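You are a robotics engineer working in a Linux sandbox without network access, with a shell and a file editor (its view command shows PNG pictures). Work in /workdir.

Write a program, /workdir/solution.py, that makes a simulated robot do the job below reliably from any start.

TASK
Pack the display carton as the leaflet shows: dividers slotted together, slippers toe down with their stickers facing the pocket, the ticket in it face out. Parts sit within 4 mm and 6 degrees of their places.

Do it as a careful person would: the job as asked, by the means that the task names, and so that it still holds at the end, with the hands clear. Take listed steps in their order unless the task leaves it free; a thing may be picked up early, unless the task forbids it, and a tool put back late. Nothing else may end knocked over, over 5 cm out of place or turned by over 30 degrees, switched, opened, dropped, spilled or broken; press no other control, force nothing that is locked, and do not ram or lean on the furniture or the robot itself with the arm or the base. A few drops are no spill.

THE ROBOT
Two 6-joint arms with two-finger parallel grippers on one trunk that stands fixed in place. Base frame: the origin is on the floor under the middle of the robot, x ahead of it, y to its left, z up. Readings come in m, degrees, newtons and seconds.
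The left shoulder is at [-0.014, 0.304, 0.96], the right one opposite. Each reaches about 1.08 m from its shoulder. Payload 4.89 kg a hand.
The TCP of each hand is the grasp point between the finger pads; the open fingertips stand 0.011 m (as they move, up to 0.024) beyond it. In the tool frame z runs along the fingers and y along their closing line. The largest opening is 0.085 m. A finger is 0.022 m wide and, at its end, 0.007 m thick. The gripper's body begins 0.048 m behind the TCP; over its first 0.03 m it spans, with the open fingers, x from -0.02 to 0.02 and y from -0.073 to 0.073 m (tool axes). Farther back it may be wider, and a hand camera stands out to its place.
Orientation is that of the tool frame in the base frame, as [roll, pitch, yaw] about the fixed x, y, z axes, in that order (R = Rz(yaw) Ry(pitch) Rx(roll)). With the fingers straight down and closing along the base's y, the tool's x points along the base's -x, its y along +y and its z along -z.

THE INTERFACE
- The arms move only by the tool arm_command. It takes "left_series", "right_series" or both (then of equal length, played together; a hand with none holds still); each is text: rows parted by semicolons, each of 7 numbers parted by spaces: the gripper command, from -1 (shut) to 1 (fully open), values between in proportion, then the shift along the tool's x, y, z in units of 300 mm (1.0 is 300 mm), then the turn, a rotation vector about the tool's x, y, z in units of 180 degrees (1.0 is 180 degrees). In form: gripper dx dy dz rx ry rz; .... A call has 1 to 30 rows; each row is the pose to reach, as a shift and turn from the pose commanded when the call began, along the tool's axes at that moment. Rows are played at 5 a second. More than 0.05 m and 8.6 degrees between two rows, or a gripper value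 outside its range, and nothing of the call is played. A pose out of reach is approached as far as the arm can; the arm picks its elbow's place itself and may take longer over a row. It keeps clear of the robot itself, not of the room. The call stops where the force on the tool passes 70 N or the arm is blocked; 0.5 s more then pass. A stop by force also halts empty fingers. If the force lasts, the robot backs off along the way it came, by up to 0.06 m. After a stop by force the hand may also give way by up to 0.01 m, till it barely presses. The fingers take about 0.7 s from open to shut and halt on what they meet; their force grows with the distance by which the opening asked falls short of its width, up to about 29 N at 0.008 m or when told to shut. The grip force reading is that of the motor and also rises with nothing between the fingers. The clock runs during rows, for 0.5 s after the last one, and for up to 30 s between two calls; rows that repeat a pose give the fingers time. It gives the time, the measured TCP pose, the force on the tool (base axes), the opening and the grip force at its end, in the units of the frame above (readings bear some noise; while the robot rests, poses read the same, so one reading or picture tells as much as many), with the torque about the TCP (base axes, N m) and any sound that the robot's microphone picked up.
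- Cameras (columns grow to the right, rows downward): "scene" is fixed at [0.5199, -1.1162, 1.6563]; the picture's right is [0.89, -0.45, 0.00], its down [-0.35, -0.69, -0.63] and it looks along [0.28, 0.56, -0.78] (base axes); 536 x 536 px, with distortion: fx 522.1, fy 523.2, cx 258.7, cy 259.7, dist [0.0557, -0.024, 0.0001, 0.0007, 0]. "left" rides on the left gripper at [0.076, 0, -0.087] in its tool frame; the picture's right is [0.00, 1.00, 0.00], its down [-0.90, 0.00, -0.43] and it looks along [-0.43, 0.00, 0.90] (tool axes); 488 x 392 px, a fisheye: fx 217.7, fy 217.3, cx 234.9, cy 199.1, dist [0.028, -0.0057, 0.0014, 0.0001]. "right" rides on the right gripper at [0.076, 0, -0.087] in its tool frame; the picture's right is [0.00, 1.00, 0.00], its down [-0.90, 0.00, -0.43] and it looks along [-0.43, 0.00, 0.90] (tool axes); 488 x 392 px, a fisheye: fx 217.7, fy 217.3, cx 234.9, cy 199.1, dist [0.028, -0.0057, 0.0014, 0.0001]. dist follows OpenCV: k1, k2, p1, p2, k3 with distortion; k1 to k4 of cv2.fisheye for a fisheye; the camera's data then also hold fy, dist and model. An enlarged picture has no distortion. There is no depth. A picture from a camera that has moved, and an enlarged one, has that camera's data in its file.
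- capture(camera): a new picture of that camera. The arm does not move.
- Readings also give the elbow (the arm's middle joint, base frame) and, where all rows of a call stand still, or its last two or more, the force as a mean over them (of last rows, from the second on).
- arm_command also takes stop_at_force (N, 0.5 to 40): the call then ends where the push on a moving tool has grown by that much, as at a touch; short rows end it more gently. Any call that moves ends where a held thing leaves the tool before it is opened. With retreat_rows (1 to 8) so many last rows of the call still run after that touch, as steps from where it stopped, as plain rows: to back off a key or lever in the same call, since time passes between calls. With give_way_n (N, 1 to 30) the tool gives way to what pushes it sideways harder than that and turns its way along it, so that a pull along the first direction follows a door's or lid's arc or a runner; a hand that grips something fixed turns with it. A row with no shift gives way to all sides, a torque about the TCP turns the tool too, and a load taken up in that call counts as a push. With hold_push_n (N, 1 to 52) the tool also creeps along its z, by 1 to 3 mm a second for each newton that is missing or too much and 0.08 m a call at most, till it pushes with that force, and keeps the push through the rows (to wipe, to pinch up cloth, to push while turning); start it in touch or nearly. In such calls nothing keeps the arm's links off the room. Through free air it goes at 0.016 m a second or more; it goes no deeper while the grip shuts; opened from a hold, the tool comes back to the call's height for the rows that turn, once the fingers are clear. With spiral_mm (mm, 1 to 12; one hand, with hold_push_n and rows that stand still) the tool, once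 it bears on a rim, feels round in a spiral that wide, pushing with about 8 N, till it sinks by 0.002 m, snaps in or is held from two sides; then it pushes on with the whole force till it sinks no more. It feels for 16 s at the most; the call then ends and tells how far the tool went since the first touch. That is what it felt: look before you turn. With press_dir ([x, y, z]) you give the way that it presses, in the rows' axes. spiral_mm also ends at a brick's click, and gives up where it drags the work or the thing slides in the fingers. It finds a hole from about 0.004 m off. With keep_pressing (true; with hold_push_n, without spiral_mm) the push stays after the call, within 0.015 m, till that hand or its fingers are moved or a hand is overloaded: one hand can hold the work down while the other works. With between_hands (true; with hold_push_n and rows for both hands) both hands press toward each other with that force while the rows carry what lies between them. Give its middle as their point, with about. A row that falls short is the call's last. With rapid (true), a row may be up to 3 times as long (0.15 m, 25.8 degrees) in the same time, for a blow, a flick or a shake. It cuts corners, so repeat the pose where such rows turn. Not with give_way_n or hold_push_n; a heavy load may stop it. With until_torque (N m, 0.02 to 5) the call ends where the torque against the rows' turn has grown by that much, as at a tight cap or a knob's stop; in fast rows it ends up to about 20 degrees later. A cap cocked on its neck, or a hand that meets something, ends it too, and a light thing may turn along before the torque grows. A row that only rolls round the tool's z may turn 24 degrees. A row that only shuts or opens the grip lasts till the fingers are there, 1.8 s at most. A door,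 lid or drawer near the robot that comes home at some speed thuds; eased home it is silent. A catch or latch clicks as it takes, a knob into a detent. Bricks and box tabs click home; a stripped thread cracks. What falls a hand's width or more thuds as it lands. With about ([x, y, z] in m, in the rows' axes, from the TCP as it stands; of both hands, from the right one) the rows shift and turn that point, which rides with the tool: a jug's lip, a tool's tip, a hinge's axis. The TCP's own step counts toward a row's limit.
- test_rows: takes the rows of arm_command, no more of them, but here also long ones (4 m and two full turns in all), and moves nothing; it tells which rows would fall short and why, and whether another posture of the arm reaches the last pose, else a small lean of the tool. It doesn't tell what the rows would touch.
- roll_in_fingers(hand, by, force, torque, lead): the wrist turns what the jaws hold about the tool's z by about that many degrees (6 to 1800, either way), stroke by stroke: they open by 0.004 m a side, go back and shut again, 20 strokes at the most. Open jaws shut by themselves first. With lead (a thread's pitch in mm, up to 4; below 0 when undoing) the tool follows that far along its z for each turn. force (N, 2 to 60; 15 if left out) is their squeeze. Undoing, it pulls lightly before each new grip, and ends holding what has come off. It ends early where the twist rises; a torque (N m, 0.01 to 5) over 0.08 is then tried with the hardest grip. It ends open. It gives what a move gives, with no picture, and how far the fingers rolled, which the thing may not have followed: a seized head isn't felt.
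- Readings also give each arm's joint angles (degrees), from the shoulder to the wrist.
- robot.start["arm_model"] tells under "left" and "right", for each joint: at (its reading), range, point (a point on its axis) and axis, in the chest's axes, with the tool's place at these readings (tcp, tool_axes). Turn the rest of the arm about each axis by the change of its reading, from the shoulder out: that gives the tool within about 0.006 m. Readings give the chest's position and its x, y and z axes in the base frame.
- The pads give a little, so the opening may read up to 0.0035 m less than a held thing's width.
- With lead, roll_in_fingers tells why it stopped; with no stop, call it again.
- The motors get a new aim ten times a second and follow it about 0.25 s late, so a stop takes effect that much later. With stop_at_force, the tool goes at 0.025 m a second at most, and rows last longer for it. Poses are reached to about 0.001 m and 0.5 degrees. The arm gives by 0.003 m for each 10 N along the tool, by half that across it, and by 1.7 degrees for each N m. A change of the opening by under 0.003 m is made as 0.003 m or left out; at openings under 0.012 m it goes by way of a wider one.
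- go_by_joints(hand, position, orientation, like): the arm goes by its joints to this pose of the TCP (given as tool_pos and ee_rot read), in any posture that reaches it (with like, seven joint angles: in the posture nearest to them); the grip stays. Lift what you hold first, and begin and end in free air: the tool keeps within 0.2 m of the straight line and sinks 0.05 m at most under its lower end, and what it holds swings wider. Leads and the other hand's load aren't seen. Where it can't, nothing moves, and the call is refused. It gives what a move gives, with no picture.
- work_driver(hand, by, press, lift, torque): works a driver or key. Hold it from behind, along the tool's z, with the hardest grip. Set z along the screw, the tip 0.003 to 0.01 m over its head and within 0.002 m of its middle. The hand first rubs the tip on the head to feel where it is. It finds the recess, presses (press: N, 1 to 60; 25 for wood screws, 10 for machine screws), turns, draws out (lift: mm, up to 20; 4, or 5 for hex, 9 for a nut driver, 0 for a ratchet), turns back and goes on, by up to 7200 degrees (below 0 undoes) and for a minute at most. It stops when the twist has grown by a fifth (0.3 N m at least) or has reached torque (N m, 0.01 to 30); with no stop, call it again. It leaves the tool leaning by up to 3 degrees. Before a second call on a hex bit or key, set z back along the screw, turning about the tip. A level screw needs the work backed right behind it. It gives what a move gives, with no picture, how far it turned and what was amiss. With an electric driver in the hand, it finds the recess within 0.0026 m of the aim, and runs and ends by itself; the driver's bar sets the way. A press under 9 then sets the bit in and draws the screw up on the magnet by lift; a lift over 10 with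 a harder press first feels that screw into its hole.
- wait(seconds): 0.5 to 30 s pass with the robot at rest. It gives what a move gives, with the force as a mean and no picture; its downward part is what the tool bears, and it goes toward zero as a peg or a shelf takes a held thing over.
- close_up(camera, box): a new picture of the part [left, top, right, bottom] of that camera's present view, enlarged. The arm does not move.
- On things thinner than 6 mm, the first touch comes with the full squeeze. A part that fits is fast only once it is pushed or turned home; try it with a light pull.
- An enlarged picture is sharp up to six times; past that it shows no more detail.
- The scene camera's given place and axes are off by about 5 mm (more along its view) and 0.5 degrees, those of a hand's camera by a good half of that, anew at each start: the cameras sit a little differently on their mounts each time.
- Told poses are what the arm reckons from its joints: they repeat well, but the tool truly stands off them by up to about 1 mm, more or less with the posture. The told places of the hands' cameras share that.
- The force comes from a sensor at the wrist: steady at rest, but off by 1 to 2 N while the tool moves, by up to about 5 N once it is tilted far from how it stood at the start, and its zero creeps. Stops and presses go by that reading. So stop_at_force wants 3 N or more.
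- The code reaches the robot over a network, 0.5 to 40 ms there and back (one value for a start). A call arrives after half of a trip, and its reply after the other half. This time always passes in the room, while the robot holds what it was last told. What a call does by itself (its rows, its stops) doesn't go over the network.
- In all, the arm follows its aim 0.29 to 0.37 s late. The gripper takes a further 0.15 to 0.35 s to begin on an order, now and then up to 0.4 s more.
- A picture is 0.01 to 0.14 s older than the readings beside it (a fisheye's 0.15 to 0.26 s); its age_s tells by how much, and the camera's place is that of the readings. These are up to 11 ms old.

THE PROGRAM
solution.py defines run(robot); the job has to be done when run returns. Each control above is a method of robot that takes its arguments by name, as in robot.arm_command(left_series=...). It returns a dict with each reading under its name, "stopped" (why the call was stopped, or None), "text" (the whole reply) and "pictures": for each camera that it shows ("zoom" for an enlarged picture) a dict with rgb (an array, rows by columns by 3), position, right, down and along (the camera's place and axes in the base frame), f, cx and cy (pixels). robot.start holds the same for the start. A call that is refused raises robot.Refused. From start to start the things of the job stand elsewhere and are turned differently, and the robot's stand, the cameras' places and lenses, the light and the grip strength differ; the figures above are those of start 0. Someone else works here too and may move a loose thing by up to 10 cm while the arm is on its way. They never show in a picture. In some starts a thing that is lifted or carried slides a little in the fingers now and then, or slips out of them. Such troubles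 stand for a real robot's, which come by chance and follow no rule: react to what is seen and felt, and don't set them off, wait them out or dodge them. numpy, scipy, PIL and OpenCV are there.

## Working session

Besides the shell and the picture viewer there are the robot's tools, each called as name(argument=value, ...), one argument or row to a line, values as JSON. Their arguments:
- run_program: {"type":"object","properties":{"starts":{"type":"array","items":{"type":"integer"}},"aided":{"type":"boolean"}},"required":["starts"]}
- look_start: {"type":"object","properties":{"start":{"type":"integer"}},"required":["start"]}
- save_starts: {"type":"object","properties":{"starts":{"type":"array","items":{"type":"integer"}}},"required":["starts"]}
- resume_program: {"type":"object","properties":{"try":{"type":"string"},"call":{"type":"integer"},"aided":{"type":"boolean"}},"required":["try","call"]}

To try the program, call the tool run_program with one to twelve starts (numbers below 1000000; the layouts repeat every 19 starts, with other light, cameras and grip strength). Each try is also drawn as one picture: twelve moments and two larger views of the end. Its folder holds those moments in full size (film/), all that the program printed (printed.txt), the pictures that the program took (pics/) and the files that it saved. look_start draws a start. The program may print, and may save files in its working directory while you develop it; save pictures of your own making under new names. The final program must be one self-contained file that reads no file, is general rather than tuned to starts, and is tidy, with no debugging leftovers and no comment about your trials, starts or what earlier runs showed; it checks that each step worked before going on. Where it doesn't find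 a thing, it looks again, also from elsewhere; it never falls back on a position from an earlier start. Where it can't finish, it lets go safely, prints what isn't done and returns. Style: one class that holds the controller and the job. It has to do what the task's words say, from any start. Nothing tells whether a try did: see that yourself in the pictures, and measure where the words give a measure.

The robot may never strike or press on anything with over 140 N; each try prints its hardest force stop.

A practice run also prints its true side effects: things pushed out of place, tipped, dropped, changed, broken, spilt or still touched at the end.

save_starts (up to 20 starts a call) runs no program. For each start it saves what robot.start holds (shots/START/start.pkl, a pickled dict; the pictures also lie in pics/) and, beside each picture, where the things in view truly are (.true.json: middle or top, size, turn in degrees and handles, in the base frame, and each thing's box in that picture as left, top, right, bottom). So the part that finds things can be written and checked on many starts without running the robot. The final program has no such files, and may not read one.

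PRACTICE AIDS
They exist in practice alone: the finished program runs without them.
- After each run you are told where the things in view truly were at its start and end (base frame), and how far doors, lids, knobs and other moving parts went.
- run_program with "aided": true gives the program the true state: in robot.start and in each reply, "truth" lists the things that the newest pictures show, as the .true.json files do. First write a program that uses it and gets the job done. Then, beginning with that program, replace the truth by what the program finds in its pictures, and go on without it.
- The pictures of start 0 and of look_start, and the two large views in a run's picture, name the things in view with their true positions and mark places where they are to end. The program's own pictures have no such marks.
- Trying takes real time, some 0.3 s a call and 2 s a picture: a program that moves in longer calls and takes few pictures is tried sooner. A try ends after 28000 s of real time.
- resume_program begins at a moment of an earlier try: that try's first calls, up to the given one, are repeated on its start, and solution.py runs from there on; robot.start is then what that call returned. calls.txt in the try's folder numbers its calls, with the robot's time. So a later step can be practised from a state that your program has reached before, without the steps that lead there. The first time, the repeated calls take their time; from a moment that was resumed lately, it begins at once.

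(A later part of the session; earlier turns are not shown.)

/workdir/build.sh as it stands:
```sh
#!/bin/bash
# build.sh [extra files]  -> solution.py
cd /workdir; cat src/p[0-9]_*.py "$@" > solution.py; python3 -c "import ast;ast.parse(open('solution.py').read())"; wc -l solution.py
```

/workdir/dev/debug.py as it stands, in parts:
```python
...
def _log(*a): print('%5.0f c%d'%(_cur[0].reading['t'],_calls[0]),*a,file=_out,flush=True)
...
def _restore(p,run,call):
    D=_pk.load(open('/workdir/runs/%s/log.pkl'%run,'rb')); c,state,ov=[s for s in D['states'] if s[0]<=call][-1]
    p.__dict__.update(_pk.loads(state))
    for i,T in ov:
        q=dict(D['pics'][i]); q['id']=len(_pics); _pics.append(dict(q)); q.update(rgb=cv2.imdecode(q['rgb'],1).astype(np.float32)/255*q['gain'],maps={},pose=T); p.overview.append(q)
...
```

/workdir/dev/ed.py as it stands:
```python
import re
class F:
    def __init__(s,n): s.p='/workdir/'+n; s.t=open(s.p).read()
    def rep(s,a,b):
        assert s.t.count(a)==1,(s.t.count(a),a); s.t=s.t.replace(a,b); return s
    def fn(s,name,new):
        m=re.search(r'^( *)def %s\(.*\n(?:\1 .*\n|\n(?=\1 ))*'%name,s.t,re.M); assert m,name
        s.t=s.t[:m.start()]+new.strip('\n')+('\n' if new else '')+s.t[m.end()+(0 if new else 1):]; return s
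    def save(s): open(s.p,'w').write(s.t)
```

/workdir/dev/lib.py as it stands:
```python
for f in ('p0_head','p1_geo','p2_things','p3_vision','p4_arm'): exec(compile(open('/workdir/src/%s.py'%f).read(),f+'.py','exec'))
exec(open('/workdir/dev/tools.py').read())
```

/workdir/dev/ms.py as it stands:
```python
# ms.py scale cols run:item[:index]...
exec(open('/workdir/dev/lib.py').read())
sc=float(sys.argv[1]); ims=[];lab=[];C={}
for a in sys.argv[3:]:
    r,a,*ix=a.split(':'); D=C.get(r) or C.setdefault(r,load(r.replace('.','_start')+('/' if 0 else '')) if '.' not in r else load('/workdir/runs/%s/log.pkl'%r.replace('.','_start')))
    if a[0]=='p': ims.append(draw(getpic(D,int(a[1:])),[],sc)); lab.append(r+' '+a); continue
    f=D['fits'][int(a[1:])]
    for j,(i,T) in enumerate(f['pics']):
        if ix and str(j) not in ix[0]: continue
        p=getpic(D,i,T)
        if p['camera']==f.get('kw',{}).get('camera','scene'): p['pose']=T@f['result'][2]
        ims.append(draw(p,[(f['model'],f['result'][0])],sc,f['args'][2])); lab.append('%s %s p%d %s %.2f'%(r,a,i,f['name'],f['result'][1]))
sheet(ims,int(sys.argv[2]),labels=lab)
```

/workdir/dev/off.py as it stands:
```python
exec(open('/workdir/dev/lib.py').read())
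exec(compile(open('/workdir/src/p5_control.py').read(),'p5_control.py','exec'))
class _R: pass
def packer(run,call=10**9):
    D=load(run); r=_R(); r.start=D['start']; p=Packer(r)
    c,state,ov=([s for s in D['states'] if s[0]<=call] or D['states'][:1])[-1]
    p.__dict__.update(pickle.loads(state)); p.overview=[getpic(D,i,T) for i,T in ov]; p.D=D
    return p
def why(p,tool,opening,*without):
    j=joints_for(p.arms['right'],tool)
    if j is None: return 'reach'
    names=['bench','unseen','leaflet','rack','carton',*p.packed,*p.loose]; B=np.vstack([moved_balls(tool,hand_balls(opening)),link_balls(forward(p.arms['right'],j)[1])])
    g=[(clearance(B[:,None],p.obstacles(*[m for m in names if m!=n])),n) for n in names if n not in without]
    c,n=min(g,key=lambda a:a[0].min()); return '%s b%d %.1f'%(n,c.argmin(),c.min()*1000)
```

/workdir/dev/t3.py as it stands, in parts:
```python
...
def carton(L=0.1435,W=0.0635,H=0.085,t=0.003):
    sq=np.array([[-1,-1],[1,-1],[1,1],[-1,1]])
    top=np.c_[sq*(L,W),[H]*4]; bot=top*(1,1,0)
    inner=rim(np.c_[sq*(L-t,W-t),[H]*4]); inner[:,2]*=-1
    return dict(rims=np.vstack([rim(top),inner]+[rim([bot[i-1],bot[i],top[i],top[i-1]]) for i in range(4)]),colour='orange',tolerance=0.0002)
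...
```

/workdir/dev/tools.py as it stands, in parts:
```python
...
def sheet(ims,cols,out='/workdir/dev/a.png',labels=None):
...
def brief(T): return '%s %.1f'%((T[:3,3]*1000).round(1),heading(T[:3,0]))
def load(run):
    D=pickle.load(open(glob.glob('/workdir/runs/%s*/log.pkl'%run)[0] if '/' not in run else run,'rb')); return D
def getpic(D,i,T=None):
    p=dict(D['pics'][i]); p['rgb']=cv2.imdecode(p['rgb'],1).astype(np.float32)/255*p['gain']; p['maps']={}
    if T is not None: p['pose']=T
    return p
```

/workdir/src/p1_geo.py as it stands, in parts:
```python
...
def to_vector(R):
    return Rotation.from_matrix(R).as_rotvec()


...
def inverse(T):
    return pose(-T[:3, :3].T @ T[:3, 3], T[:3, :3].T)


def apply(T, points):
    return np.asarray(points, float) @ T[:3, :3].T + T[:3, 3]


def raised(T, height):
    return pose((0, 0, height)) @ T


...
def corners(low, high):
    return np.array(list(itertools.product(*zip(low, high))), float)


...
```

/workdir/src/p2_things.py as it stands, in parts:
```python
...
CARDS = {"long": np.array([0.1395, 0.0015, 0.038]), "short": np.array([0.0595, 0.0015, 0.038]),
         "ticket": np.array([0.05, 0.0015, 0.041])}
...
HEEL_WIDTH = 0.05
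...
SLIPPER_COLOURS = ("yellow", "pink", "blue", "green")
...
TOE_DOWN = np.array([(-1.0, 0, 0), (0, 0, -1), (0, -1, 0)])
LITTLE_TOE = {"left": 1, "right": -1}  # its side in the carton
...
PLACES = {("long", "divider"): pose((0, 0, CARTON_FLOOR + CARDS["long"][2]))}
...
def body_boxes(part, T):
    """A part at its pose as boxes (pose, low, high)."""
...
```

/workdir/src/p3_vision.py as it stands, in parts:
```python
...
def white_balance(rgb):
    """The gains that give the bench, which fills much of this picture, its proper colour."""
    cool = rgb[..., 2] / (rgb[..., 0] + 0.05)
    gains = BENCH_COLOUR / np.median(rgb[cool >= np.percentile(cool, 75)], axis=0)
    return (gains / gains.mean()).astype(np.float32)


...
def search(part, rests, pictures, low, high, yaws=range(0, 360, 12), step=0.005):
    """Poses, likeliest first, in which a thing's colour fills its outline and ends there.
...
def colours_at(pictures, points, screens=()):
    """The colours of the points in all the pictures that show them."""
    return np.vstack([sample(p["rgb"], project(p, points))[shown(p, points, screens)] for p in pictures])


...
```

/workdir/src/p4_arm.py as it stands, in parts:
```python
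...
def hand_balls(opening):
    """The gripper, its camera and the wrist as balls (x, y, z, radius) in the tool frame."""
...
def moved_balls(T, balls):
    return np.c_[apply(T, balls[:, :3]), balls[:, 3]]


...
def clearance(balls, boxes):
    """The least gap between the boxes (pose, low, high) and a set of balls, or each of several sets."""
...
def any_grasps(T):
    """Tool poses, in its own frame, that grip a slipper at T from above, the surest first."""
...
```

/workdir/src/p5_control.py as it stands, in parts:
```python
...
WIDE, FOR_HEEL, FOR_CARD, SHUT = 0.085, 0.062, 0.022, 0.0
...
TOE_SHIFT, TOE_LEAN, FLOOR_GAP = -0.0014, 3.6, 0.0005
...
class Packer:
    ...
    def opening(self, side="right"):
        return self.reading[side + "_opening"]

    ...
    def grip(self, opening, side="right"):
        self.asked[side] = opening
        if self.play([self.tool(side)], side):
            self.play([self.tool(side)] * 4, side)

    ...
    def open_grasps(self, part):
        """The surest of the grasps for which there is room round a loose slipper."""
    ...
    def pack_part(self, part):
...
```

```bash
cd /workdir && sed -n 425,456p runs/021_start4/out.txt | cut -c1-130; sed -n 250,262p runs/021_start4/calls.txt | cut -c1-140; python3 dev/ms.py 0.6 4 021.4:p88 021.4:p92 021.4:p93 021.4:p94
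```

```text
  488 c255 pack_part ('right', 'yellow')
  488 c255 take_slipper ('right', 'yellow')
  488 c255 approach_slipper ('right', 'yellow') 0.062
  490 c257   fit 224 approach_slipper q 0.88 [-0.9 -0.5  0.2 -0.  -0.   0.1] cam [0. 0. 0. 0. 0. 0.] [94]
  490 c257 close_on ('right', 'yellow') 0.018 0.048
  496 c259   opening 31.5 24.1
  496 c259 lift ('right', 'yellow')
  498 c260 put_in ('right', 'yellow')
  500 c261 measure_held ('right', 'yellow')
  500 c264   fit 225 measure_held q 0.93 [ 0.2 -2.1 -1.1 -0.   2.6  0.4] cam [ 0.5 -0.3  0.   0.   0.   0. ] [95, 96, 97]
  500 c264   fit 226 follow_carton q 0.94 [0.1 0.1 0.1 0.  0.  0. ] cam [-0.1 -0.2  0.   0.   0.   0. ] [95, 96]
  507 c266 release 0.062
  510 c270   fit 227 follow_carton q 0.90 [ 0.1  0.1  0.1  0.   0.  -0.1] cam [-0.3 -0.3  0.   0.   0.   0. ] [98, 99]
  510 c270 sits_well ('right', 'yellow')
  510 c270   fit 228 sits_well q 0.94 [-2.9 -0.2  0.5  0.2 -1.4 -4.4] cam [0.2 0.4 0.  0.  0.  0. ] [98, 99]
  510 c270 PLACED ('right', 'yellow') [ 1.4 -0.5  0.2 -0.2  4.4  1.4] 
  510 c270 inspect
  512 c274   fit 229 follow_carton q 0.95 [0.1 0.3 0.2 0.  0.  0.1] cam [-0.4 -0.5  0.   0.   0.   0. ] [100, 101, 102]
  512 c274 sits_well ('left', 'blue')
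  512 c274   fit 230 sits_well q 0.86 [-0.6  0.1 -0.3  0.8  0.1 -0.4] cam [-0.2 -0.2  0.   0.   0.   0. ] [100, 101, 102]
  512 c274 PLACED ('left', 'blue') [ 2.1  0.3 -0.1 -0.8  0.4 -0.1] 
  512 c274 sits_well ('left', 'pink')
  512 c274   fit 231 sits_well q 0.80 [-0.7  0.2 -0.2  0.8  1.1 -1.6] cam [ 0.  -0.1  0.   0.   0.   0. ] [100, 101, 102]
  512 c274 PLACED ('left', 'pink') [ 2.2  0.2 -0.2 -0.8  1.6 -1.1] 
  512 c274 sits_well ('left', 'yellow')
  512 c274   fit 232 sits_well q 0.88 [-1.7  0.4  0.3  0.6  0.6 -3. ] cam [0.  0.2 0.  0.  0.  0. ] [100, 101, 102]
  512 c274 PLACED ('left', 'yellow') [ 3.2 -0.3 -0.4 -0.6  3.  -0.6] 
  512 c274 sits_well ('left', 'green')
  512 c274   fit 233 sits_well q 0.90 [ 0.5  0.1 -0.3  0.8 -0.6  0.8] cam [-0.3 -0.2  0.   0.   0.   0. ] [100, 101, 102]
  512 c274 PLACED ('left', 'green') [ 1.   0.3 -0.1 -0.8 -0.8  0.6] 
  512 c274 sits_well ('right', 'pink')
  512 c274   fit 234 sits_well q 0.29 [ 1.6 -0.9 -0.7  0.8 -0.6  0.3] cam [-0.3  0.3  0.   0.   0.   0. ] [100, 101, 102]
250 480.1 s arm_command
251 484.3 s arm_command
252 485.8 s arm_command
253 488.0 s arm_command
254 488.0 s close_up
255 488.0 s close_up
256 490.5 s arm_command
257 490.5 s close_up
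258 494.2 s arm_command
259 496.0 s arm_command
260 498.2 s arm_command
261 500.0 s arm_command
262 500.1 s close_up
```

View /workdir/dev/a.png

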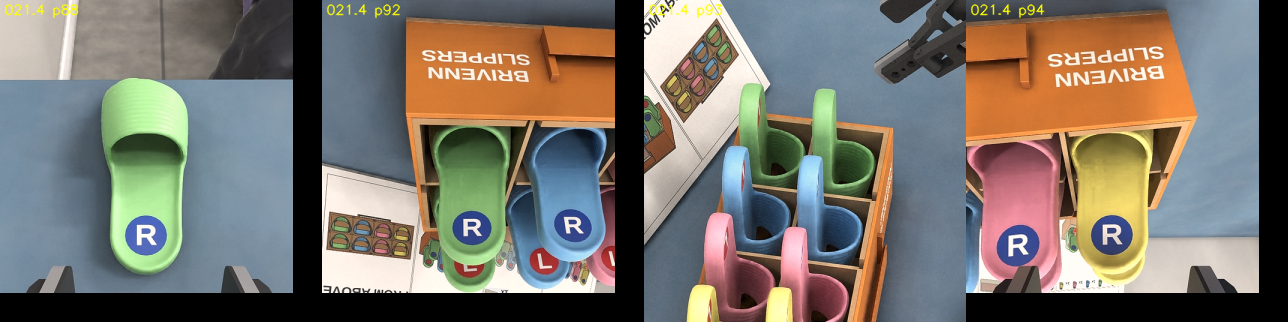

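```bash
cd /workdir && cat > dev/bias.py <<'E'
exec(open('/workdir/dev/lib.py').read())
rows=[]
for run in sorted(sum([glob.glob('/workdir/runs/%s*/log.pkl'%a) for a in sys.argv[1:]],[])):
    D=load(run); carton=None; seen={}
    for k,f in enumerate(D['fits']):
        if f['name']=='follow_carton': carton=f['result'][0]
        if f['name']=='sits_well' and f['model'][0]['colour'] in SLIPPER_COLOURS and f['result'][1]>0.6:
            P=inverse(carton)@f['result'][0]; part=('left' if P[1,3]>0 else 'right',f['model'][0]['colour'])
            tr=[D['pics'][i]['truth'] for i,_ in f['pics']]; tr=max(tr,key=len)
            t=[t for t in tr if t['name'].startswith(' '.join(part))]; c=[t for t in tr if 'carton' in t['name']]
            if not t or not c: continue
            s=LITTLE_TOE[part[0]]
            true=(np.subtract(t[0]['centre'],c[0]['centre'])@carton[:3,0]-PLACES[part][0,3])*1000*s
            seen.setdefault(part[0],[]).append(((P[0,3]-PLACES[part][0,3])*1000*s,true,s*np.degrees(to_vector(P[:3,:3]@TOE_DOWN.T))[1],abs(PLACES[part][0,3]*s-0.1035)<.01,len(f['pics'])))
    if len(seen)<2: continue
    L,R=np.array(seen['left']),np.array(seen['right']); rows+=[L,R]
    d=[np.mean(a[:,1]-a[:,0]) for a in (L,R)]
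    print(run.split('/')[-2],len(L),len(R),'true-meas L,R',np.round(d,2),'sym %.2f'%np.mean(d),'sd',[np.std(a[:,1]-a[:,0]).round(2) for a in (L,R)],'w meas',[np.mean((a[:,0]-0.66*a[:,2])[(a[:,2]>-5)&(a[:,3]==0)]).round(2) for a in (L,R)])
A=np.vstack(rows); A=A[A[:,2]>-5.5]
for e in (0,1):
    B=A[A[:,3]==e]; print('end',e,len(B),'meas vs lean',np.polyfit(B[:,2],B[:,0],1),'true vs lean',np.polyfit(B[:,2],B[:,1],1),np.std(B[:,1]-np.polyval(np.polyfit(B[:,2],B[:,1],1),B[:,2])))
E
python3 dev/bias.py 020 021
```

```text
020_start1 16 12 true-meas L,R [ 1.39 -0.28] sym 0.55 sd [np.float64(1.69), np.float64(0.64)] w meas [np.float64(1.2), np.float64(2.28)]
021_start3 13 6 true-meas L,R [-0.23  0.55] sym 0.16 sd [np.float64(0.62), np.float64(0.44)] w meas [np.float64(2.23), np.float64(2.03)]
021_start4 21 12 true-meas L,R [ 0.89 -0.7 ] sym 0.09 sd [np.float64(0.4), np.float64(0.7)] w meas [np.float64(1.92), np.float64(1.83)]
021_start6 16 12 true-meas L,R [0.27 0.07] sym 0.17 sd [np.float64(0.49), np.float64(0.64)] w meas [np.float64(2.27), np.float64(2.29)]
021_start7 11 6 true-meas L,R [-1.04  0.81] sym -0.11 sd [np.float64(0.55), np.float64(0.21)] w meas [np.float64(2.35), np.float64(2.13)]
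021_start9 19 12 true-meas L,R [-0.21  0.37] sym 0.08 sd [np.float64(0.69), np.float64(0.47)] w meas [np.float64(2.48), np.float64(1.95)]
end 0 107 meas vs lean [0.29 1.82] true vs lean [0.7 2.5] 0.7511285002742503
end 1 37 meas vs lean [0.65 2.01] true vs lean [0.78 2.1 ] 0.5896878159359071
```

```bash
cd /workdir && grep -n "pack_part ('ticket\|pack_part ('right', 'green" runs/021_start9/out.txt runs/021_start7/out.txt | head -4; cat > dev/e.py <<'E'
from ed import F
f=F('src/p5_control.py')
f.fn('release','''
    def release(self, opening):
        """Opens the fingers; round a slipper little by little, so that it regains its width before it is free."""
        if any(part[0] not in CARDS for part in self.held):
            for step in np.arange(self.opening() + 0.008, HEEL_WIDTH, 0.003):
                self.grip(step)
        self.grip(opening)
        self.held.clear()
''').save()
E
(cd dev; python3 e.py); cat > dev/j.py <<'E'
def job(p):
    global TOE_SHIFT,TOE_LEAN,FLOOR_GAP,FOR_HEEL
    _restore(p,'021_start9',CALL)
    FOR_HEEL=0.057; FLOOR_GAP=0.0018
    for TOE_LEAN in (2.5,4):
      for TOE_SHIFT in (0.0005,0.002,0.0035):
        for c in SLIPPER_COLOURS:
            part=('right',c)
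            if part in p.packed: p.loose[part]=p.carton@p.packed.pop(part)
            _log('PAR',TOE_LEAN,TOE_SHIFT)
            p.pack_part(part)
E
```

```text
runs/021_start9/out.txt:404:  467 c249 pack_part ('right', 'green')
runs/021_start9/out.txt:446:  498 c268 pack_part ('ticket', 'card')
runs/021_start7/out.txt:741:  609 c311 pack_part ('right', 'green')
runs/021_start7/out.txt:792:  644 c328 pack_part ('right', 'green')
```

```bash
cd /workdir && sed -i 's/CALL/268/' dev/j.py && ./build.sh dev/debug.py dev/j.py
```

```text
1291 solution.py
```

resume_program(
  try="021_start9",
  call=268,
  aided=true,
)

```text
start 9: the program ran to its end; ended at 1170 s after 456 calls; force stops 0; side effects: none; picture: runs/022_start9/film.png
truly, at the start (base frame, m): display carton middle [0.878, -0.474, 0.782], turned -83.0 degrees; long divider middle [0.738, -0.47, 0.786], turned -90.0 degrees; size ticket middle [0.648, -0.547, 0.789], turned -90.0 degrees; short divider middle [0.693, -0.393, 0.786], turned -90.0 degrees; short divider middle [0.693, -0.547, 0.786], turned -90.0 degrees; short divider middle [0.648, -0.393, 0.786], turned -90.0 degrees; left yellow toddler slipper middle [0.969, -0.103, 0.766], turned -34.0 degrees; right yellow toddler slipper middle [0.722, -0.702, 0.766], turned -97.0 degrees; left pink toddler slipper middle [0.73, -0.834, 0.766], turned -86.0 degrees; right pink toddler slipper middle [0.884, -0.249, 0.766], turned 89.0 degrees; left blue toddler slipper middle [0.911, -0.689, 0.766], turned -92.0 degrees; right blue toddler slipper middle [0.693, -0.197, 0.766], turned -68.0 degrees; left green toddler slipper middle [0.746, -0.069, 0.766], turned 69.0 degrees; right green toddler slipper middle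 [0.967, -0.826, 0.766], turned -141.0 degrees; hinge pin middle [0.68, 0.11, 0.757], turned -90.0 degrees; cartridge fuse middle [0.675, 0.184, 0.759], turned -90.0 degrees
truly, at the end (base frame, m): display carton middle [0.879, -0.473, 0.782], turned -82.0 degrees; long divider middle [0.883, -0.472, 0.782], turned -82.0 degrees; size ticket middle [0.648, -0.547, 0.789], turned -90.0 degrees; short divider middle [0.884, -0.472, 0.782], turned 7.0 degrees; short divider middle [0.874, -0.404, 0.782], turned 7.0 degrees; short divider middle [0.893, -0.54, 0.782], turned 7.0 degrees; left yellow toddler slipper middle [0.899, -0.371, 0.818], turned 97.0 degrees; right yellow toddler slipper middle [0.84, -0.373, 0.82], turned 96.0 degrees; left pink toddler slipper middle [0.908, -0.44, 0.819], turned 97.0 degrees; right pink toddler slipper middle [0.85, -0.442, 0.82], turned 96.0 degrees; left blue toddler slipper middle [0.916, -0.508, 0.818], turned 97.0 degrees; right blue toddler slipper middle [0.859, -0.509, 0.82], turned 97.0 degrees; left green toddler slipper middle [0.926, -0.576, 0.819], turned 98.0 degrees; right green toddler slipper middle [0.867, -0.578, 0.82], turned 97.0 degrees; leaflet middle [1.117, -0.475, 0.873], turned -88.0 degrees; insulating bar middle [0.74, 0.44, 0.765], turned -90.0 degrees
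```

```bash
cd /workdir && cat > dev/par.py <<'E'
import re,sys,glob
par=None
for l in open(glob.glob('/workdir/runs/%s*/out.txt'%sys.argv[1])[0]):
    l=re.sub(' +',' ',l.strip())
    if 'PAR' in l and l.split('PAR')[1]!=par: par=l.split('PAR')[1]; print('PAR',par)
    if 'follow_carton' in l: fc=l.split('q ')[1].split('cam')[0]
    if 'PLACED' in l: print('  ',l.split('PLACED')[1].replace("'",''),'| carton',fc)
    if re.search('Error|SETBACK|STOP',l): print(l[:150])
E
python3 dev/par.py 022
```

```text
PAR  2.5 0.0005
    (right, yellow) [-1.7 -0.2 0.3 0.1 0.6 -0.1] | carton 0.91 [ 0.1 -0. -0.1 0. 0. 0. ] 
    (right, pink) [-1.6 -0.6 0.5 0.4 1.1 -0.3] | carton 0.89 [-0.2 0.1 0. 0. 0. 0. ] 
    (right, blue) [-2.2 -0.9 0.2 0.3 -0.1 0.2] | carton 0.88 [-0.3 0.1 0.2 0. 0. -0. ] 
    (right, green) [-2.3 -1.3 0.1 0.6 -0.4 0.8] | carton 0.85 [ 0.1 -0.4 0.2 0. 0. -0. ] 
PAR  2.5 0.002
    (right, yellow) [-1.4 -1. 0.1 0.5 1.1 -0.1] | carton 0.92 [-0.2 0.2 -0.1 0. 0. 0. ] 
    (right, pink) [-1.9 -1.1 0.1 0.1 0.6 0.2] | carton 0.87 [-0.7 -0.4 0. 0. 0. -0. ] 
    (right, blue) [-2. -0.7 0. 0.4 0.3 -0.1] | carton 0.87 [-0.2 -0.5 0. 0. 0. -0. ] 
    (right, green) [-2. -0.6 0.4 0.2 0.5 0. ] | carton 0.89 [-0.2 -0.2 0.3 0. 0. -0.1] 
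PAR  2.5 0.0035
    (right, yellow) [-2.3 0.1 0.3 0.1 -0.5 -0.2] | carton 0.91 [1.4 0.4 0. 0. 0. 0.4] 
    (right, pink) [-0.8 -0.9 0.5 0.5 2.2 0.1] | carton 0.89 [-0.5 0.3 0.1 0. 0. -0. ] 
    (right, blue) [-1. -0.1 0.6 -0. 1.6 -0.7] | carton 0.90 [-0.2 -0.2 0.2 0. 0. -0. ] 
    (right, green) [-1.6 -0.1 0.6 -0. 0.7 0.4] | carton 0.87 [-0.3 0.2 0.3 0. 0. -0.1] 
PAR  4 0.0005
    (right, yellow) [ 0.3 -0.1 0.6 0.1 3.7 -0.6] | carton 0.90 [-0. -0.1 -0. 0. 0. 0. ] 
    (right, pink) [ 0.3 -0.8 0.5 0.7 4.5 -0.5] | carton 0.88 [-0.3 -0.1 0. 0. 0. 0. ] 
    (right, blue) [-0.8 -0.1 0.4 -0.2 1.8 -0.4] | carton 0.88 [-0.2 -0.2 0.1 0. 0. -0. ] 
    (right, green) [ 0.9 -1.5 0.5 0.6 5.3 0.3] NOTE bad q 0.94 fit 79 | carton 0.92 [ 0.3 -0.1 0.1 0. 0. -0.1] 
PAR  4 0.002
    (right, yellow) [ 0.4 -0.9 0.4 0.6 4.6 -1. ] | carton 0.88 [-0.1 0.1 0. 0. 0. 0.1] 
    (right, pink) [ 0.7 -1. 0.5 0.4 4.7 -1. ] | carton 0.88 [-0.3 0.2 0.2 0. 0. 0. ] 
    (right, blue) [-0.6 -1.3 0.2 0.3 2.6 -0.2] | carton 0.89 [ 0.1 0.1 0.2 0. 0. -0. ] 
    (right, green) [ 0.6 -0.6 0.5 0.2 4.5 -0.4] | carton 0.90 [ 0.1 -0.1 0.1 0. 0. -0.1] 
PAR  4 0.0035
    (right, yellow) [ 0.1 -0.8 0.4 0.6 4.1 0. ] | carton 0.90 [-0.3 -0.1 0.1 0. 0. 0. ] 
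    (right, pink) [ 0.5 -0.1 0.6 0.4 4.6 -0.7] | carton 0.89 [ 0.1 -0. -0.1 0. 0. 0. ] 
    (right, blue) [-0.3 -0.3 0.4 0. 2.7 0.1] | carton 0.90 [ 0.1 -0.5 0.1 0. 0. -0.1] 
    (right, green) [-0.3 -1. 0.6 0.3 3. 0.1] | carton 0.89 [-0.1 0.1 0.2 0. 0. -0.1] 
```

```bash
cd /workdir; cat > dev/held.py <<'E'
import re,sys,glob,numpy as np
for d in sorted(sum([glob.glob('/workdir/runs/%s*/out.txt'%a) for a in sys.argv[1:]],[])):
    out=[];n=0
    for l in open(d):
        m=re.search(r"c\d+ measure_held \('(\w+)', '(\w+)",l)
        if m: part=m[1][:2]+m[2][0]; n=0
        m=re.search(r'fit (\d+) measure_held q (\S+) \[(.*?)\]',l)
        if m:
            v=np.array(m[3].split(),float); n+=1
            if n>1 or float(m[2])<0.8 or np.abs(v[:3]).max()>3 or np.abs(v[3:]).max()>4: out.append('%s f%s q%s %s'%(part,m[1],m[2],v.round(0).astype(int).tolist()))
    print(d.split('/')[-2],'; '.join(out))
E
python3 dev/held.py 016 017 020 021; cat > dev/t.py <<'E'
exec(open('/workdir/dev/off.py').read())
for run in ['017_start0','016_start2','020_start1']+['021_start%d'%k for k in (3,4,6,7,8,9)]:
    p=packer(run,0); fs=[f for f in p.D['fits'] if f['name']=='find_cards'][:11]; pics=[getpic(p.D,*a) for a in fs[0]['pics']]
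    o=[]
    for x,y in ((.077,0),(-.077,0),(.077,-.045),(-.077,-.045)):
        c=colours_at(pics[1:],apply(p.rack,corners((x-.04,y,.078),(x+.04,y,.081)))); c=np.median(c,0); o.append(cv2.cvtColor(c[None,None],cv2.COLOR_RGB2HSV)[0,0][:2].round(2).tolist())
    print(run,p.gains['right'].round(2),' '.join('%.2f'%f['result'][1] for f in fs),np.round(o,2).tolist())
E
python3 dev/t.py
```

```text
016_start0 riy f240 q0.68 [-1, 0, 0, 2, 0, 1]; rip f246 q0.61 [0, -1, -1, 0, 1, 0]; rib f251 q0.58 [0, -1, -2, 3, 2, 2]; rib f252 q0.56 [-1, -1, 0, 5, 1, 2]; rib f253 q0.53 [-1, -9, 5, 0, 1, 2]; rib f254 q0.56 [-1, -2, -1, 7, 0, 2]
016_start2 lep f167 q0.91 [0, 5, -1, -2, 0, 0]; ley f172 q0.81 [0, 4, 0, -16, 1, -3]; riy f177 q0.74 [0, -1, -2, 0, -1, 1]; rip f183 q0.21 [0, -2, -1, 0, 0, -7]; rip f223 q0.76 [0, 0, 0, 1, -1, 1]; rib f228 q0.62 [0, 0, -1, 0, -1, 0]; rig f233 q0.65 [0, 0, -1, 1, 0, 0]
017_start0 leg f158 q0.96 [-1, 0, -2, 1, 5, -3]
020_start1 
021_start3 shd f150 q0.99 [-1, -1, -3, 0, 3, 0]; leg f265 q0.95 [-1, 4, -1, 0, -2, 0]; leb f270 q0.75 [-1, 1, -1, 0, -3, 0]; leb f271 q0.75 [-1, -1, -10, -10, -3, 0]; leb f272 q0.76 [-1, 1, 8, 10, -3, 0]; leb f273 q0.45 [0, -3, -12, -14, 0, 0]; leb f274 q0.43 [0, 3, 9, 11, 0, 0]; leb f275 q0.27 [0, -6, -12, -10, 1, -1]; leb f276 q0.29 [0, 3, 6, 5, 0, 0]; leb f277 q0.34 [3, -4, 4, -1, 1, -4]; leb f278 q0.25 [0, -7, 3, 4, 0, 0]; lep f288 q0.95 [0, 7, 1, 1, -2, 0]; rip f358 q0.93 [-1, 0, -3, -4, -2, 0]; rib f363 q0.84 [-1, 6, -2, -2, -1, 0]
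021_start4 ley f171 q0.96 [1, 0, 0, 0, 4, 1]; rib f206 q0.74 [0, 0, 0, 0, 3, 1]; rib f207 q0.67 [0, -1, -9, -10, 3, 0]; rib f208 q0.75 [0, 0, 10, 10, 3, 1]; rib f209 q0.43 [-1, -3, -6, -9, -1, 0]; rib f210 q0.38 [0, -7, 2, 4, -1, -1]; rib f211 q0.21 [0, 11, -5, -1, 1, 0]; rib f212 q0.40 [1, -6, 8, 8, -1, -2]; rib f213 q0.24 [-2, 8, -6, -2, 0, 1]; rib f214 q0.37 [1, -6, 7, 8, 0, -2]; rig f220 q0.95 [0, 0, 0, 0, 5, 1]
021_start6 leg f155 q0.98 [0, 8, -1, -2, -2, 0]; tic f227 q0.79 [10, 2, 2, 1, -1, -1]; tic f228 q0.87 [8, 2, 4, 0, -3, -1]
021_start7 
021_start8 
021_start9 
017_start0 [1.02 1.   0.99] 0.94 0.76 0.94 0.86 0.31 0.98 0.98 0.70 0.32 1.00 0.98 [[31.82, 0.45], [31.97, 0.44], [31.53, 0.09], [31.84, 0.43]]
016_start2 [0.96 1.01 1.03] 0.94 0.74 0.94 0.85 0.36 0.98 0.97 0.69 0.22 0.88 1.00 [[34.14, 0.44], [32.26, 0.46], [48.44, 0.06], [34.85, 0.43]]
020_start1 [0.98 0.99 1.03] 0.94 0.74 0.94 0.87 0.39 1.00 1.00 0.71 0.31 0.75 0.98 [[32.43, 0.43], [31.47, 0.46], [40.76, 0.04], [33.04, 0.42]]
021_start3 [1.   0.98 1.02] 0.87 0.62 0.87 0.88 0.31 1.00 0.98 0.69 0.24 0.79 0.98 [[35.04, 0.37], [34.04, 0.41], [263.56, 0.04], [34.73, 0.39]]
021_start4 [1.03 0.99 0.97] 0.88 0.57 0.88 0.85 0.21 0.97 1.00 0.69 0.22 0.79 1.00 [[31.66, 0.4], [31.98, 0.43], [20.02, 0.06], [31.83, 0.41]]
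021_start6 [1.   0.99 1.  ] 0.93 0.75 0.93 0.83 0.10 0.98 0.97 0.70 0.22 0.79 1.00 [[32.46, 0.41], [32.17, 0.43], [32.25, 0.02], [33.21, 0.38]]
021_start7 [0.96 0.99 1.05] 0.90 0.76 0.90 0.86 0.38 0.98 0.97 0.68 0.26 0.79 1.00 [[33.93, 0.41], [32.55, 0.43], [143.42, 0.01], [33.94, 0.41]]
021_start8 [0.81 1.03 1.16] 0.81 0.56 0.81 0.85 0.36 0.64 0.61 0.70 0.24 0.79 0.46 [[40.23, 0.37], [33.65, 0.44], [184.41, 0.23], [41.29, 0.36]]
021_start9 [1.   0.98 1.02] 0.85 0.57 0.85 0.85 0.14 0.98 1.00 0.71 0.22 0.79 1.00 [[32.96, 0.42], [32.49, 0.46], [36.84, 0.09], [33.41, 0.42]]
```

```bash
cd /workdir && cat > dev/t.py <<'E'
exec(open('/workdir/dev/off.py').read())
D=load('021_start8')
raw=lambda i: cv2.imdecode(D['pics'][i]['rgb'],1).astype(np.float32)/255
print([white_balance(raw(i)).round(2).tolist() for i in range(0)])
print(np.array([white_balance(raw(i)) for i in range(10)]).T)
sheet([cv2.resize(raw(i),None,fx=.6,fy=.6,interpolation=cv2.INTER_AREA) for i in (0,1,2,8)],4)
for s in range(19):
    S=pickle.load(open('/workdir/shots/%d/start.pkl'%s,'rb')); o=[]
    for c in ('scene','right'):
        im=S['pictures'][c]['rgb'].astype(np.float32).reshape(-1,3); hsv=cv2.cvtColor(im[None]/255,cv2.COLOR_RGB2HSV)[0]
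        g=np.median(im[(hsv[:,1]<0.2)&(hsv[:,2]>0.2)&(hsv[:,2]<0.95)],0); o+=list(g/g.mean())
    print(s,np.round(o,2),end=' ')
E
python3 dev/t.py
```

```text
[]
[[0.99 0.81 0.81 0.81 0.81 0.81 0.8  0.8  0.81 0.98]
 [1.   1.03 1.03 1.03 1.03 1.03 1.03 1.03 1.03 1.  ]
 [1.01 1.16 1.16 1.16 1.16 1.15 1.17 1.17 1.16 1.02]]
0 [1.04 1.01 0.95 1.03 1.01 0.96] 1 [1.04 1.02 0.94 1.03 1.03 0.95] 2 [1.05 1.   0.95 1.   1.02 0.98] 3 [1.   1.04 0.96 1.02 1.03 0.95] 4 [1.02 1.   0.98 1.01 1.01 0.98] 5 [1.05 1.   0.95 1.02 1.01 0.97] 6 [1.06 1.01 0.93 1.03 1.02 0.96] 7 [1.04 1.01 0.95 1.03 1.02 0.94] 8 [1.05 1.01 0.94 1.05 0.97 0.97] 9 [1.03 1.03 0.95 1.03 1.03 0.95] 10 [1.04 1.03 0.93 0.99 1.04 0.96] 11 [1.02 1.02 0.96 1.04 1.01 0.95] 12 [1.05 1.02 0.94 1.03 1.02 0.95] 13 [1.05 1.   0.95 1.03 1.01 0.96] 14 [1.06 1.01 0.94 1.04 1.01 0.95] 15 [1.01 1.01 0.97 0.99 1.04 0.97] 16 [1.04 1.01 0.95 1.07 1.   0.93] 17 [1.03 1.   0.97 1.02 1.01 0.97] 18 [1.01 1.02 0.96 1.01 1.03 0.96] 
```

View /workdir/dev/a.png

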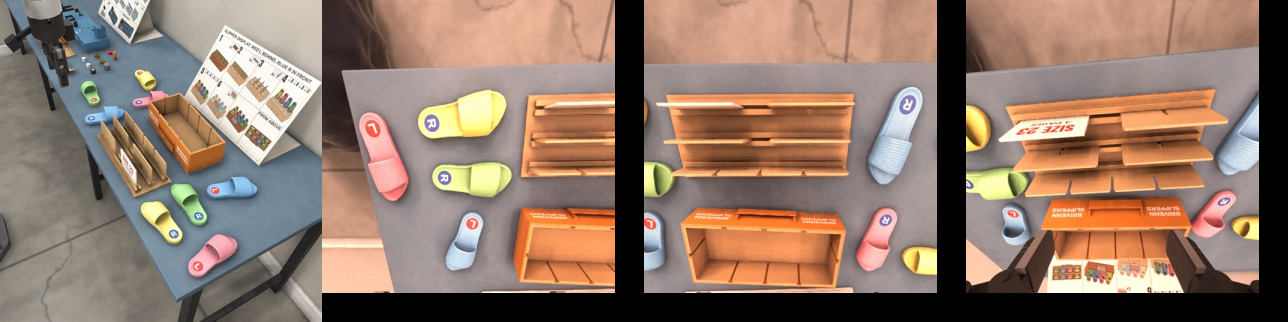

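save_starts(
  starts=[100,101,102,103,104,105,106,107,108,109,110,111,112,113,114,115,116,117,118,119],
)

```text
shots/100: start.pkl, pics/000_scene.true.json, pics/000_right.true.json, pics/000_left.true.json
shots/101: start.pkl, pics/000_scene.true.json, pics/000_right.true.json, pics/000_left.true.json
shots/102: start.pkl, pics/000_scene.true.json, pics/000_right.true.json, pics/000_left.true.json
shots/103: start.pkl, pics/000_scene.true.json, pics/000_right.true.json, pics/000_left.true.json
shots/104: start.pkl, pics/000_scene.true.json, pics/000_right.true.json, pics/000_left.true.json
shots/105: start.pkl, pics/000_scene.true.json, pics/000_right.true.json, pics/000_left.true.json
shots/106: start.pkl, pics/000_scene.true.json, pics/000_right.true.json, pics/000_left.true.json
shots/107: start.pkl, pics/000_scene.true.json, pics/000_right.true.json, pics/000_left.true.json
shots/108: start.pkl, pics/000_scene.true.json, pics/000_right.true.json, pics/000_left.true.json
shots/109: start.pkl, pics/000_scene.true.json, pics/000_right.true.json, pics/000_left.true.json
shots/110: start.pkl, pics/000_scene.true.json, pics/000_right.true.json, pics/000_left.true.json
shots/111: start.pkl, pics/000_scene.true.json, pics/000_right.true.json, pics/000_left.true.json
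shots/112: start.pkl, pics/000_scene.true.json, pics/000_right.true.json, pics/000_left.true.json
shots/113: start.pkl, pics/000_scene.true.json, pics/000_right.true.json, pics/000_left.true.json
shots/114: start.pkl, pics/000_scene.true.json, pics/000_right.true.json, pics/000_left.true.json
shots/115: start.pkl, pics/000_scene.true.json, pics/000_right.true.json, pics/000_left.true.json
shots/116: start.pkl, pics/000_scene.true.json, pics/000_right.true.json, pics/000_left.true.json
shots/117: start.pkl, pics/000_scene.true.json, pics/000_right.true.json, pics/000_left.true.json
shots/118: start.pkl, pics/000_scene.true.json, pics/000_right.true.json, pics/000_left.true.json
shots/119: start.pkl, pics/000_scene.true.json, pics/000_right.true.json, pics/000_left.true.json
```

```bash
cd /workdir && cat > dev/t.py <<'E'
exec(open('/workdir/dev/off.py').read())
ims=[];lab=[]
for s in [*range(19),*range(100,120)]:
    S=pickle.load(open('/workdir/shots/%d/start.pkl'%s,'rb'))['pictures']
    ims.append(np.hstack([cv2.resize(S[c]['rgb'],(70,70),interpolation=cv2.INTER_AREA) for c in ('scene','right','left')])); lab.append(s)
sheet(ims,6,labels=lab)
D=load('021_start8'); print({c:p['rgb'].mean((0,1)) for c,p in D['start']['pictures'].items()})
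S=pickle.load(open('/workdir/shots/8/start.pkl','rb')); print({c:p['rgb'].mean((0,1)) for c,p in S['pictures'].items()})
E
python3 dev/t.py
```

```text
{'scene': array([142.26, 140.31, 134.89]), 'right': array([176.04, 146.41, 126.99]), 'left': array([139.28, 139.43, 136.3 ])}
{'scene': array([142.26, 140.31, 134.89]), 'right': array([176.04, 146.41, 126.99]), 'left': array([139.28, 139.43, 136.3 ])}
```

View /workdir/dev/a.png

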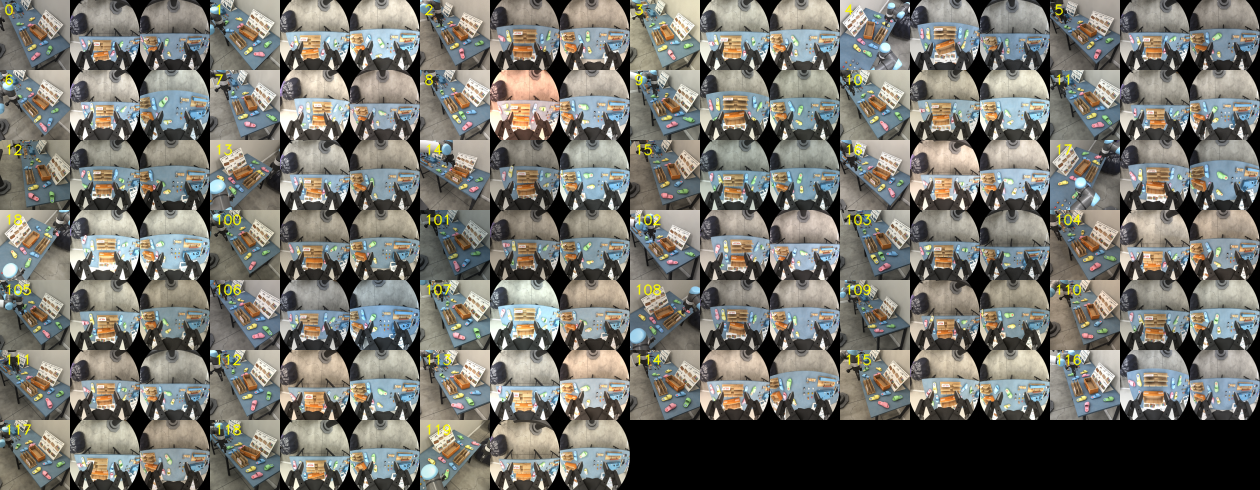

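```bash
cd /workdir && cat dev/plan.py; cat > dev/t.py <<'E'
exec(open('/workdir/dev/off.py').read())
import collections
p=packer('021_start7',311); part=('right','green'); T=p.loose[part]; print(brief(T))
def name(G): return (int(np.abs(G[:3,1]).argmax()), 'heel' if G[1,3]<-.01 else 'strap')
for G in p.open_grasps(part)[:12]: print(name(G),G[:3,2],G[:3,1],G[:3,3]*1000)
C=collections.Counter()
for G in any_grasps(T):
    a=why(p,T@G,0.035,part); b=why(p,T@G,WIDE,part)
    if a!='reach': C[name(G),round(np.degrees(np.arccos(-G[2,2]))),round(abs(G[np.abs(G[:3,1]).argmax(),2]),1),a.split(' b')[0] if '-' in a else b.split(' b')[0] if '-' in b else 'self %d'%(1000*clearance(moved_balls(G, hand_balls(WIDE)), body_boxes(part,np.eye(4)))), why(p,raised(T@G,.04),WIDE,part)=='reach']+=1
for k in sorted(C): print(k,C[k])
E
python3 dev/t.py | cut -c1-120 | head -70
```

```text
exec(open('/workdir/dev/off.py').read())
p=packer('019',102)
p.free_spots=lambda: np.array([(x,y,BENCH) for x in np.arange(0.69,0.93,0.03) for y in np.arange(-0.78,0.0,0.03)])
def tp(t): return pose(t['centre'],turn('z',t['yaw']))
for s in map(int,sys.argv[1:]) if sys.argv[1:] else range(19):
    tr={}
    for fn in glob.glob('/workdir/shots/%d/**/*.true.json'%s,recursive=True):
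        J=json.load(open(fn)); J=J if isinstance(J,list) else [v for v in J.values() if isinstance(v,list)][0]
        for t in J: tr[t['name']]=t
    c=tr['display carton']; p.carton=tp(c)@pose((0,0.004,0)); p.carton[2,3]=BENCH
    if c['yaw']>0: p.carton=p.carton@pose(R=turn('z',180))
    l=tr['long divider']; p.rack=pose((l['centre'][0]-0.045,l['centre'][1],BENCH),turn('z',-90))
    cache='/workdir/shots/%d/leaf.npy'%s
    if not os.path.exists(cache):
        sh=pickle.load(open('/workdir/shots/%d/start.pkl'%s,'rb'))['pictures']['scene']; sc=mk(sh); sc['rgb']*=white_balance(sc['rgb'][100:,100:]); sc['camera']='x'
        g=search(leaflet_model()[0],[ON_BENCH],[sc],*WORK_AREA,range(-122,-57,4),0.01); np.save(cache,p.best_match('l',leaflet_model(),g,[sc],0))
    p.leaflet=np.load(cache)
    p.packed={k:T for k,T in PLACES.items() if k[0] in('long','short')}; p.held={}
    p.loose={tuple(n.split()[:2]):tp(t) for n,t in tr.items() if 'slipper' in n}; p.loose['ticket','card']=tp(tr['size ticket'])
    out=[];t0=time.time()
    for part in PLACES:
        if part[0] in CARDS or part not in p.loose: continue
        T=p.loose[part]; G=p.packing_grasp(part,T)
        if G is not None: out.append('%.0f'%np.degrees(np.arccos(-G[2,2])))
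        else:
            gs=p.open_grasps(part)
            try: tg,G=p.spot_for(part,T,gs); out.append('r(%s%d,%.0f,%.0f,%dmm)'%('xyz'[np.abs(G[:3,1]).argmax()],G[1,3]*1000,np.degrees(np.arccos(np.abs(G[:3,1]).max()-1e-9)),np.degrees(np.arccos(-G[2,2]*.99999)),apart(T,tg)[0]*1000))
            except Setback: out.append('FAIL(%s %d)'%(brief(T),len(gs)))
        del p.loose[part]; p.packed[part]=PLACES[part]
    print(s,*out,'%.0fs'%(time.time()-t0))
[1060.5 -790.4  766. ] -158.8
(0, 'heel') [-0.37  0.46 -0.81] [ 0.93  0.18 -0.32] [  5.53 -51.87   4.14]
(0, 'heel') [-0.37  0.46 -0.81] [-0.93 -0.18  0.32] [  5.53 -51.87   4.14]
((0, 'heel'), 36, np.float64(0.4), 'bench', False) 4
((0, 'heel'), 36, np.float64(0.4), 'self 19', False) 2
((0, 'heel'), 48, np.float64(0.3), 'carton', False) 6
((0, 'heel'), 58, np.float64(0.3), 'carton', False) 6
((0, 'heel'), 66, np.float64(0.4), 'carton', False) 6
((2, 'heel'), 66, np.float64(0.4), 'bench', False) 22
((2, 'heel'), 66, np.float64(0.4), 'carton', False) 4
```

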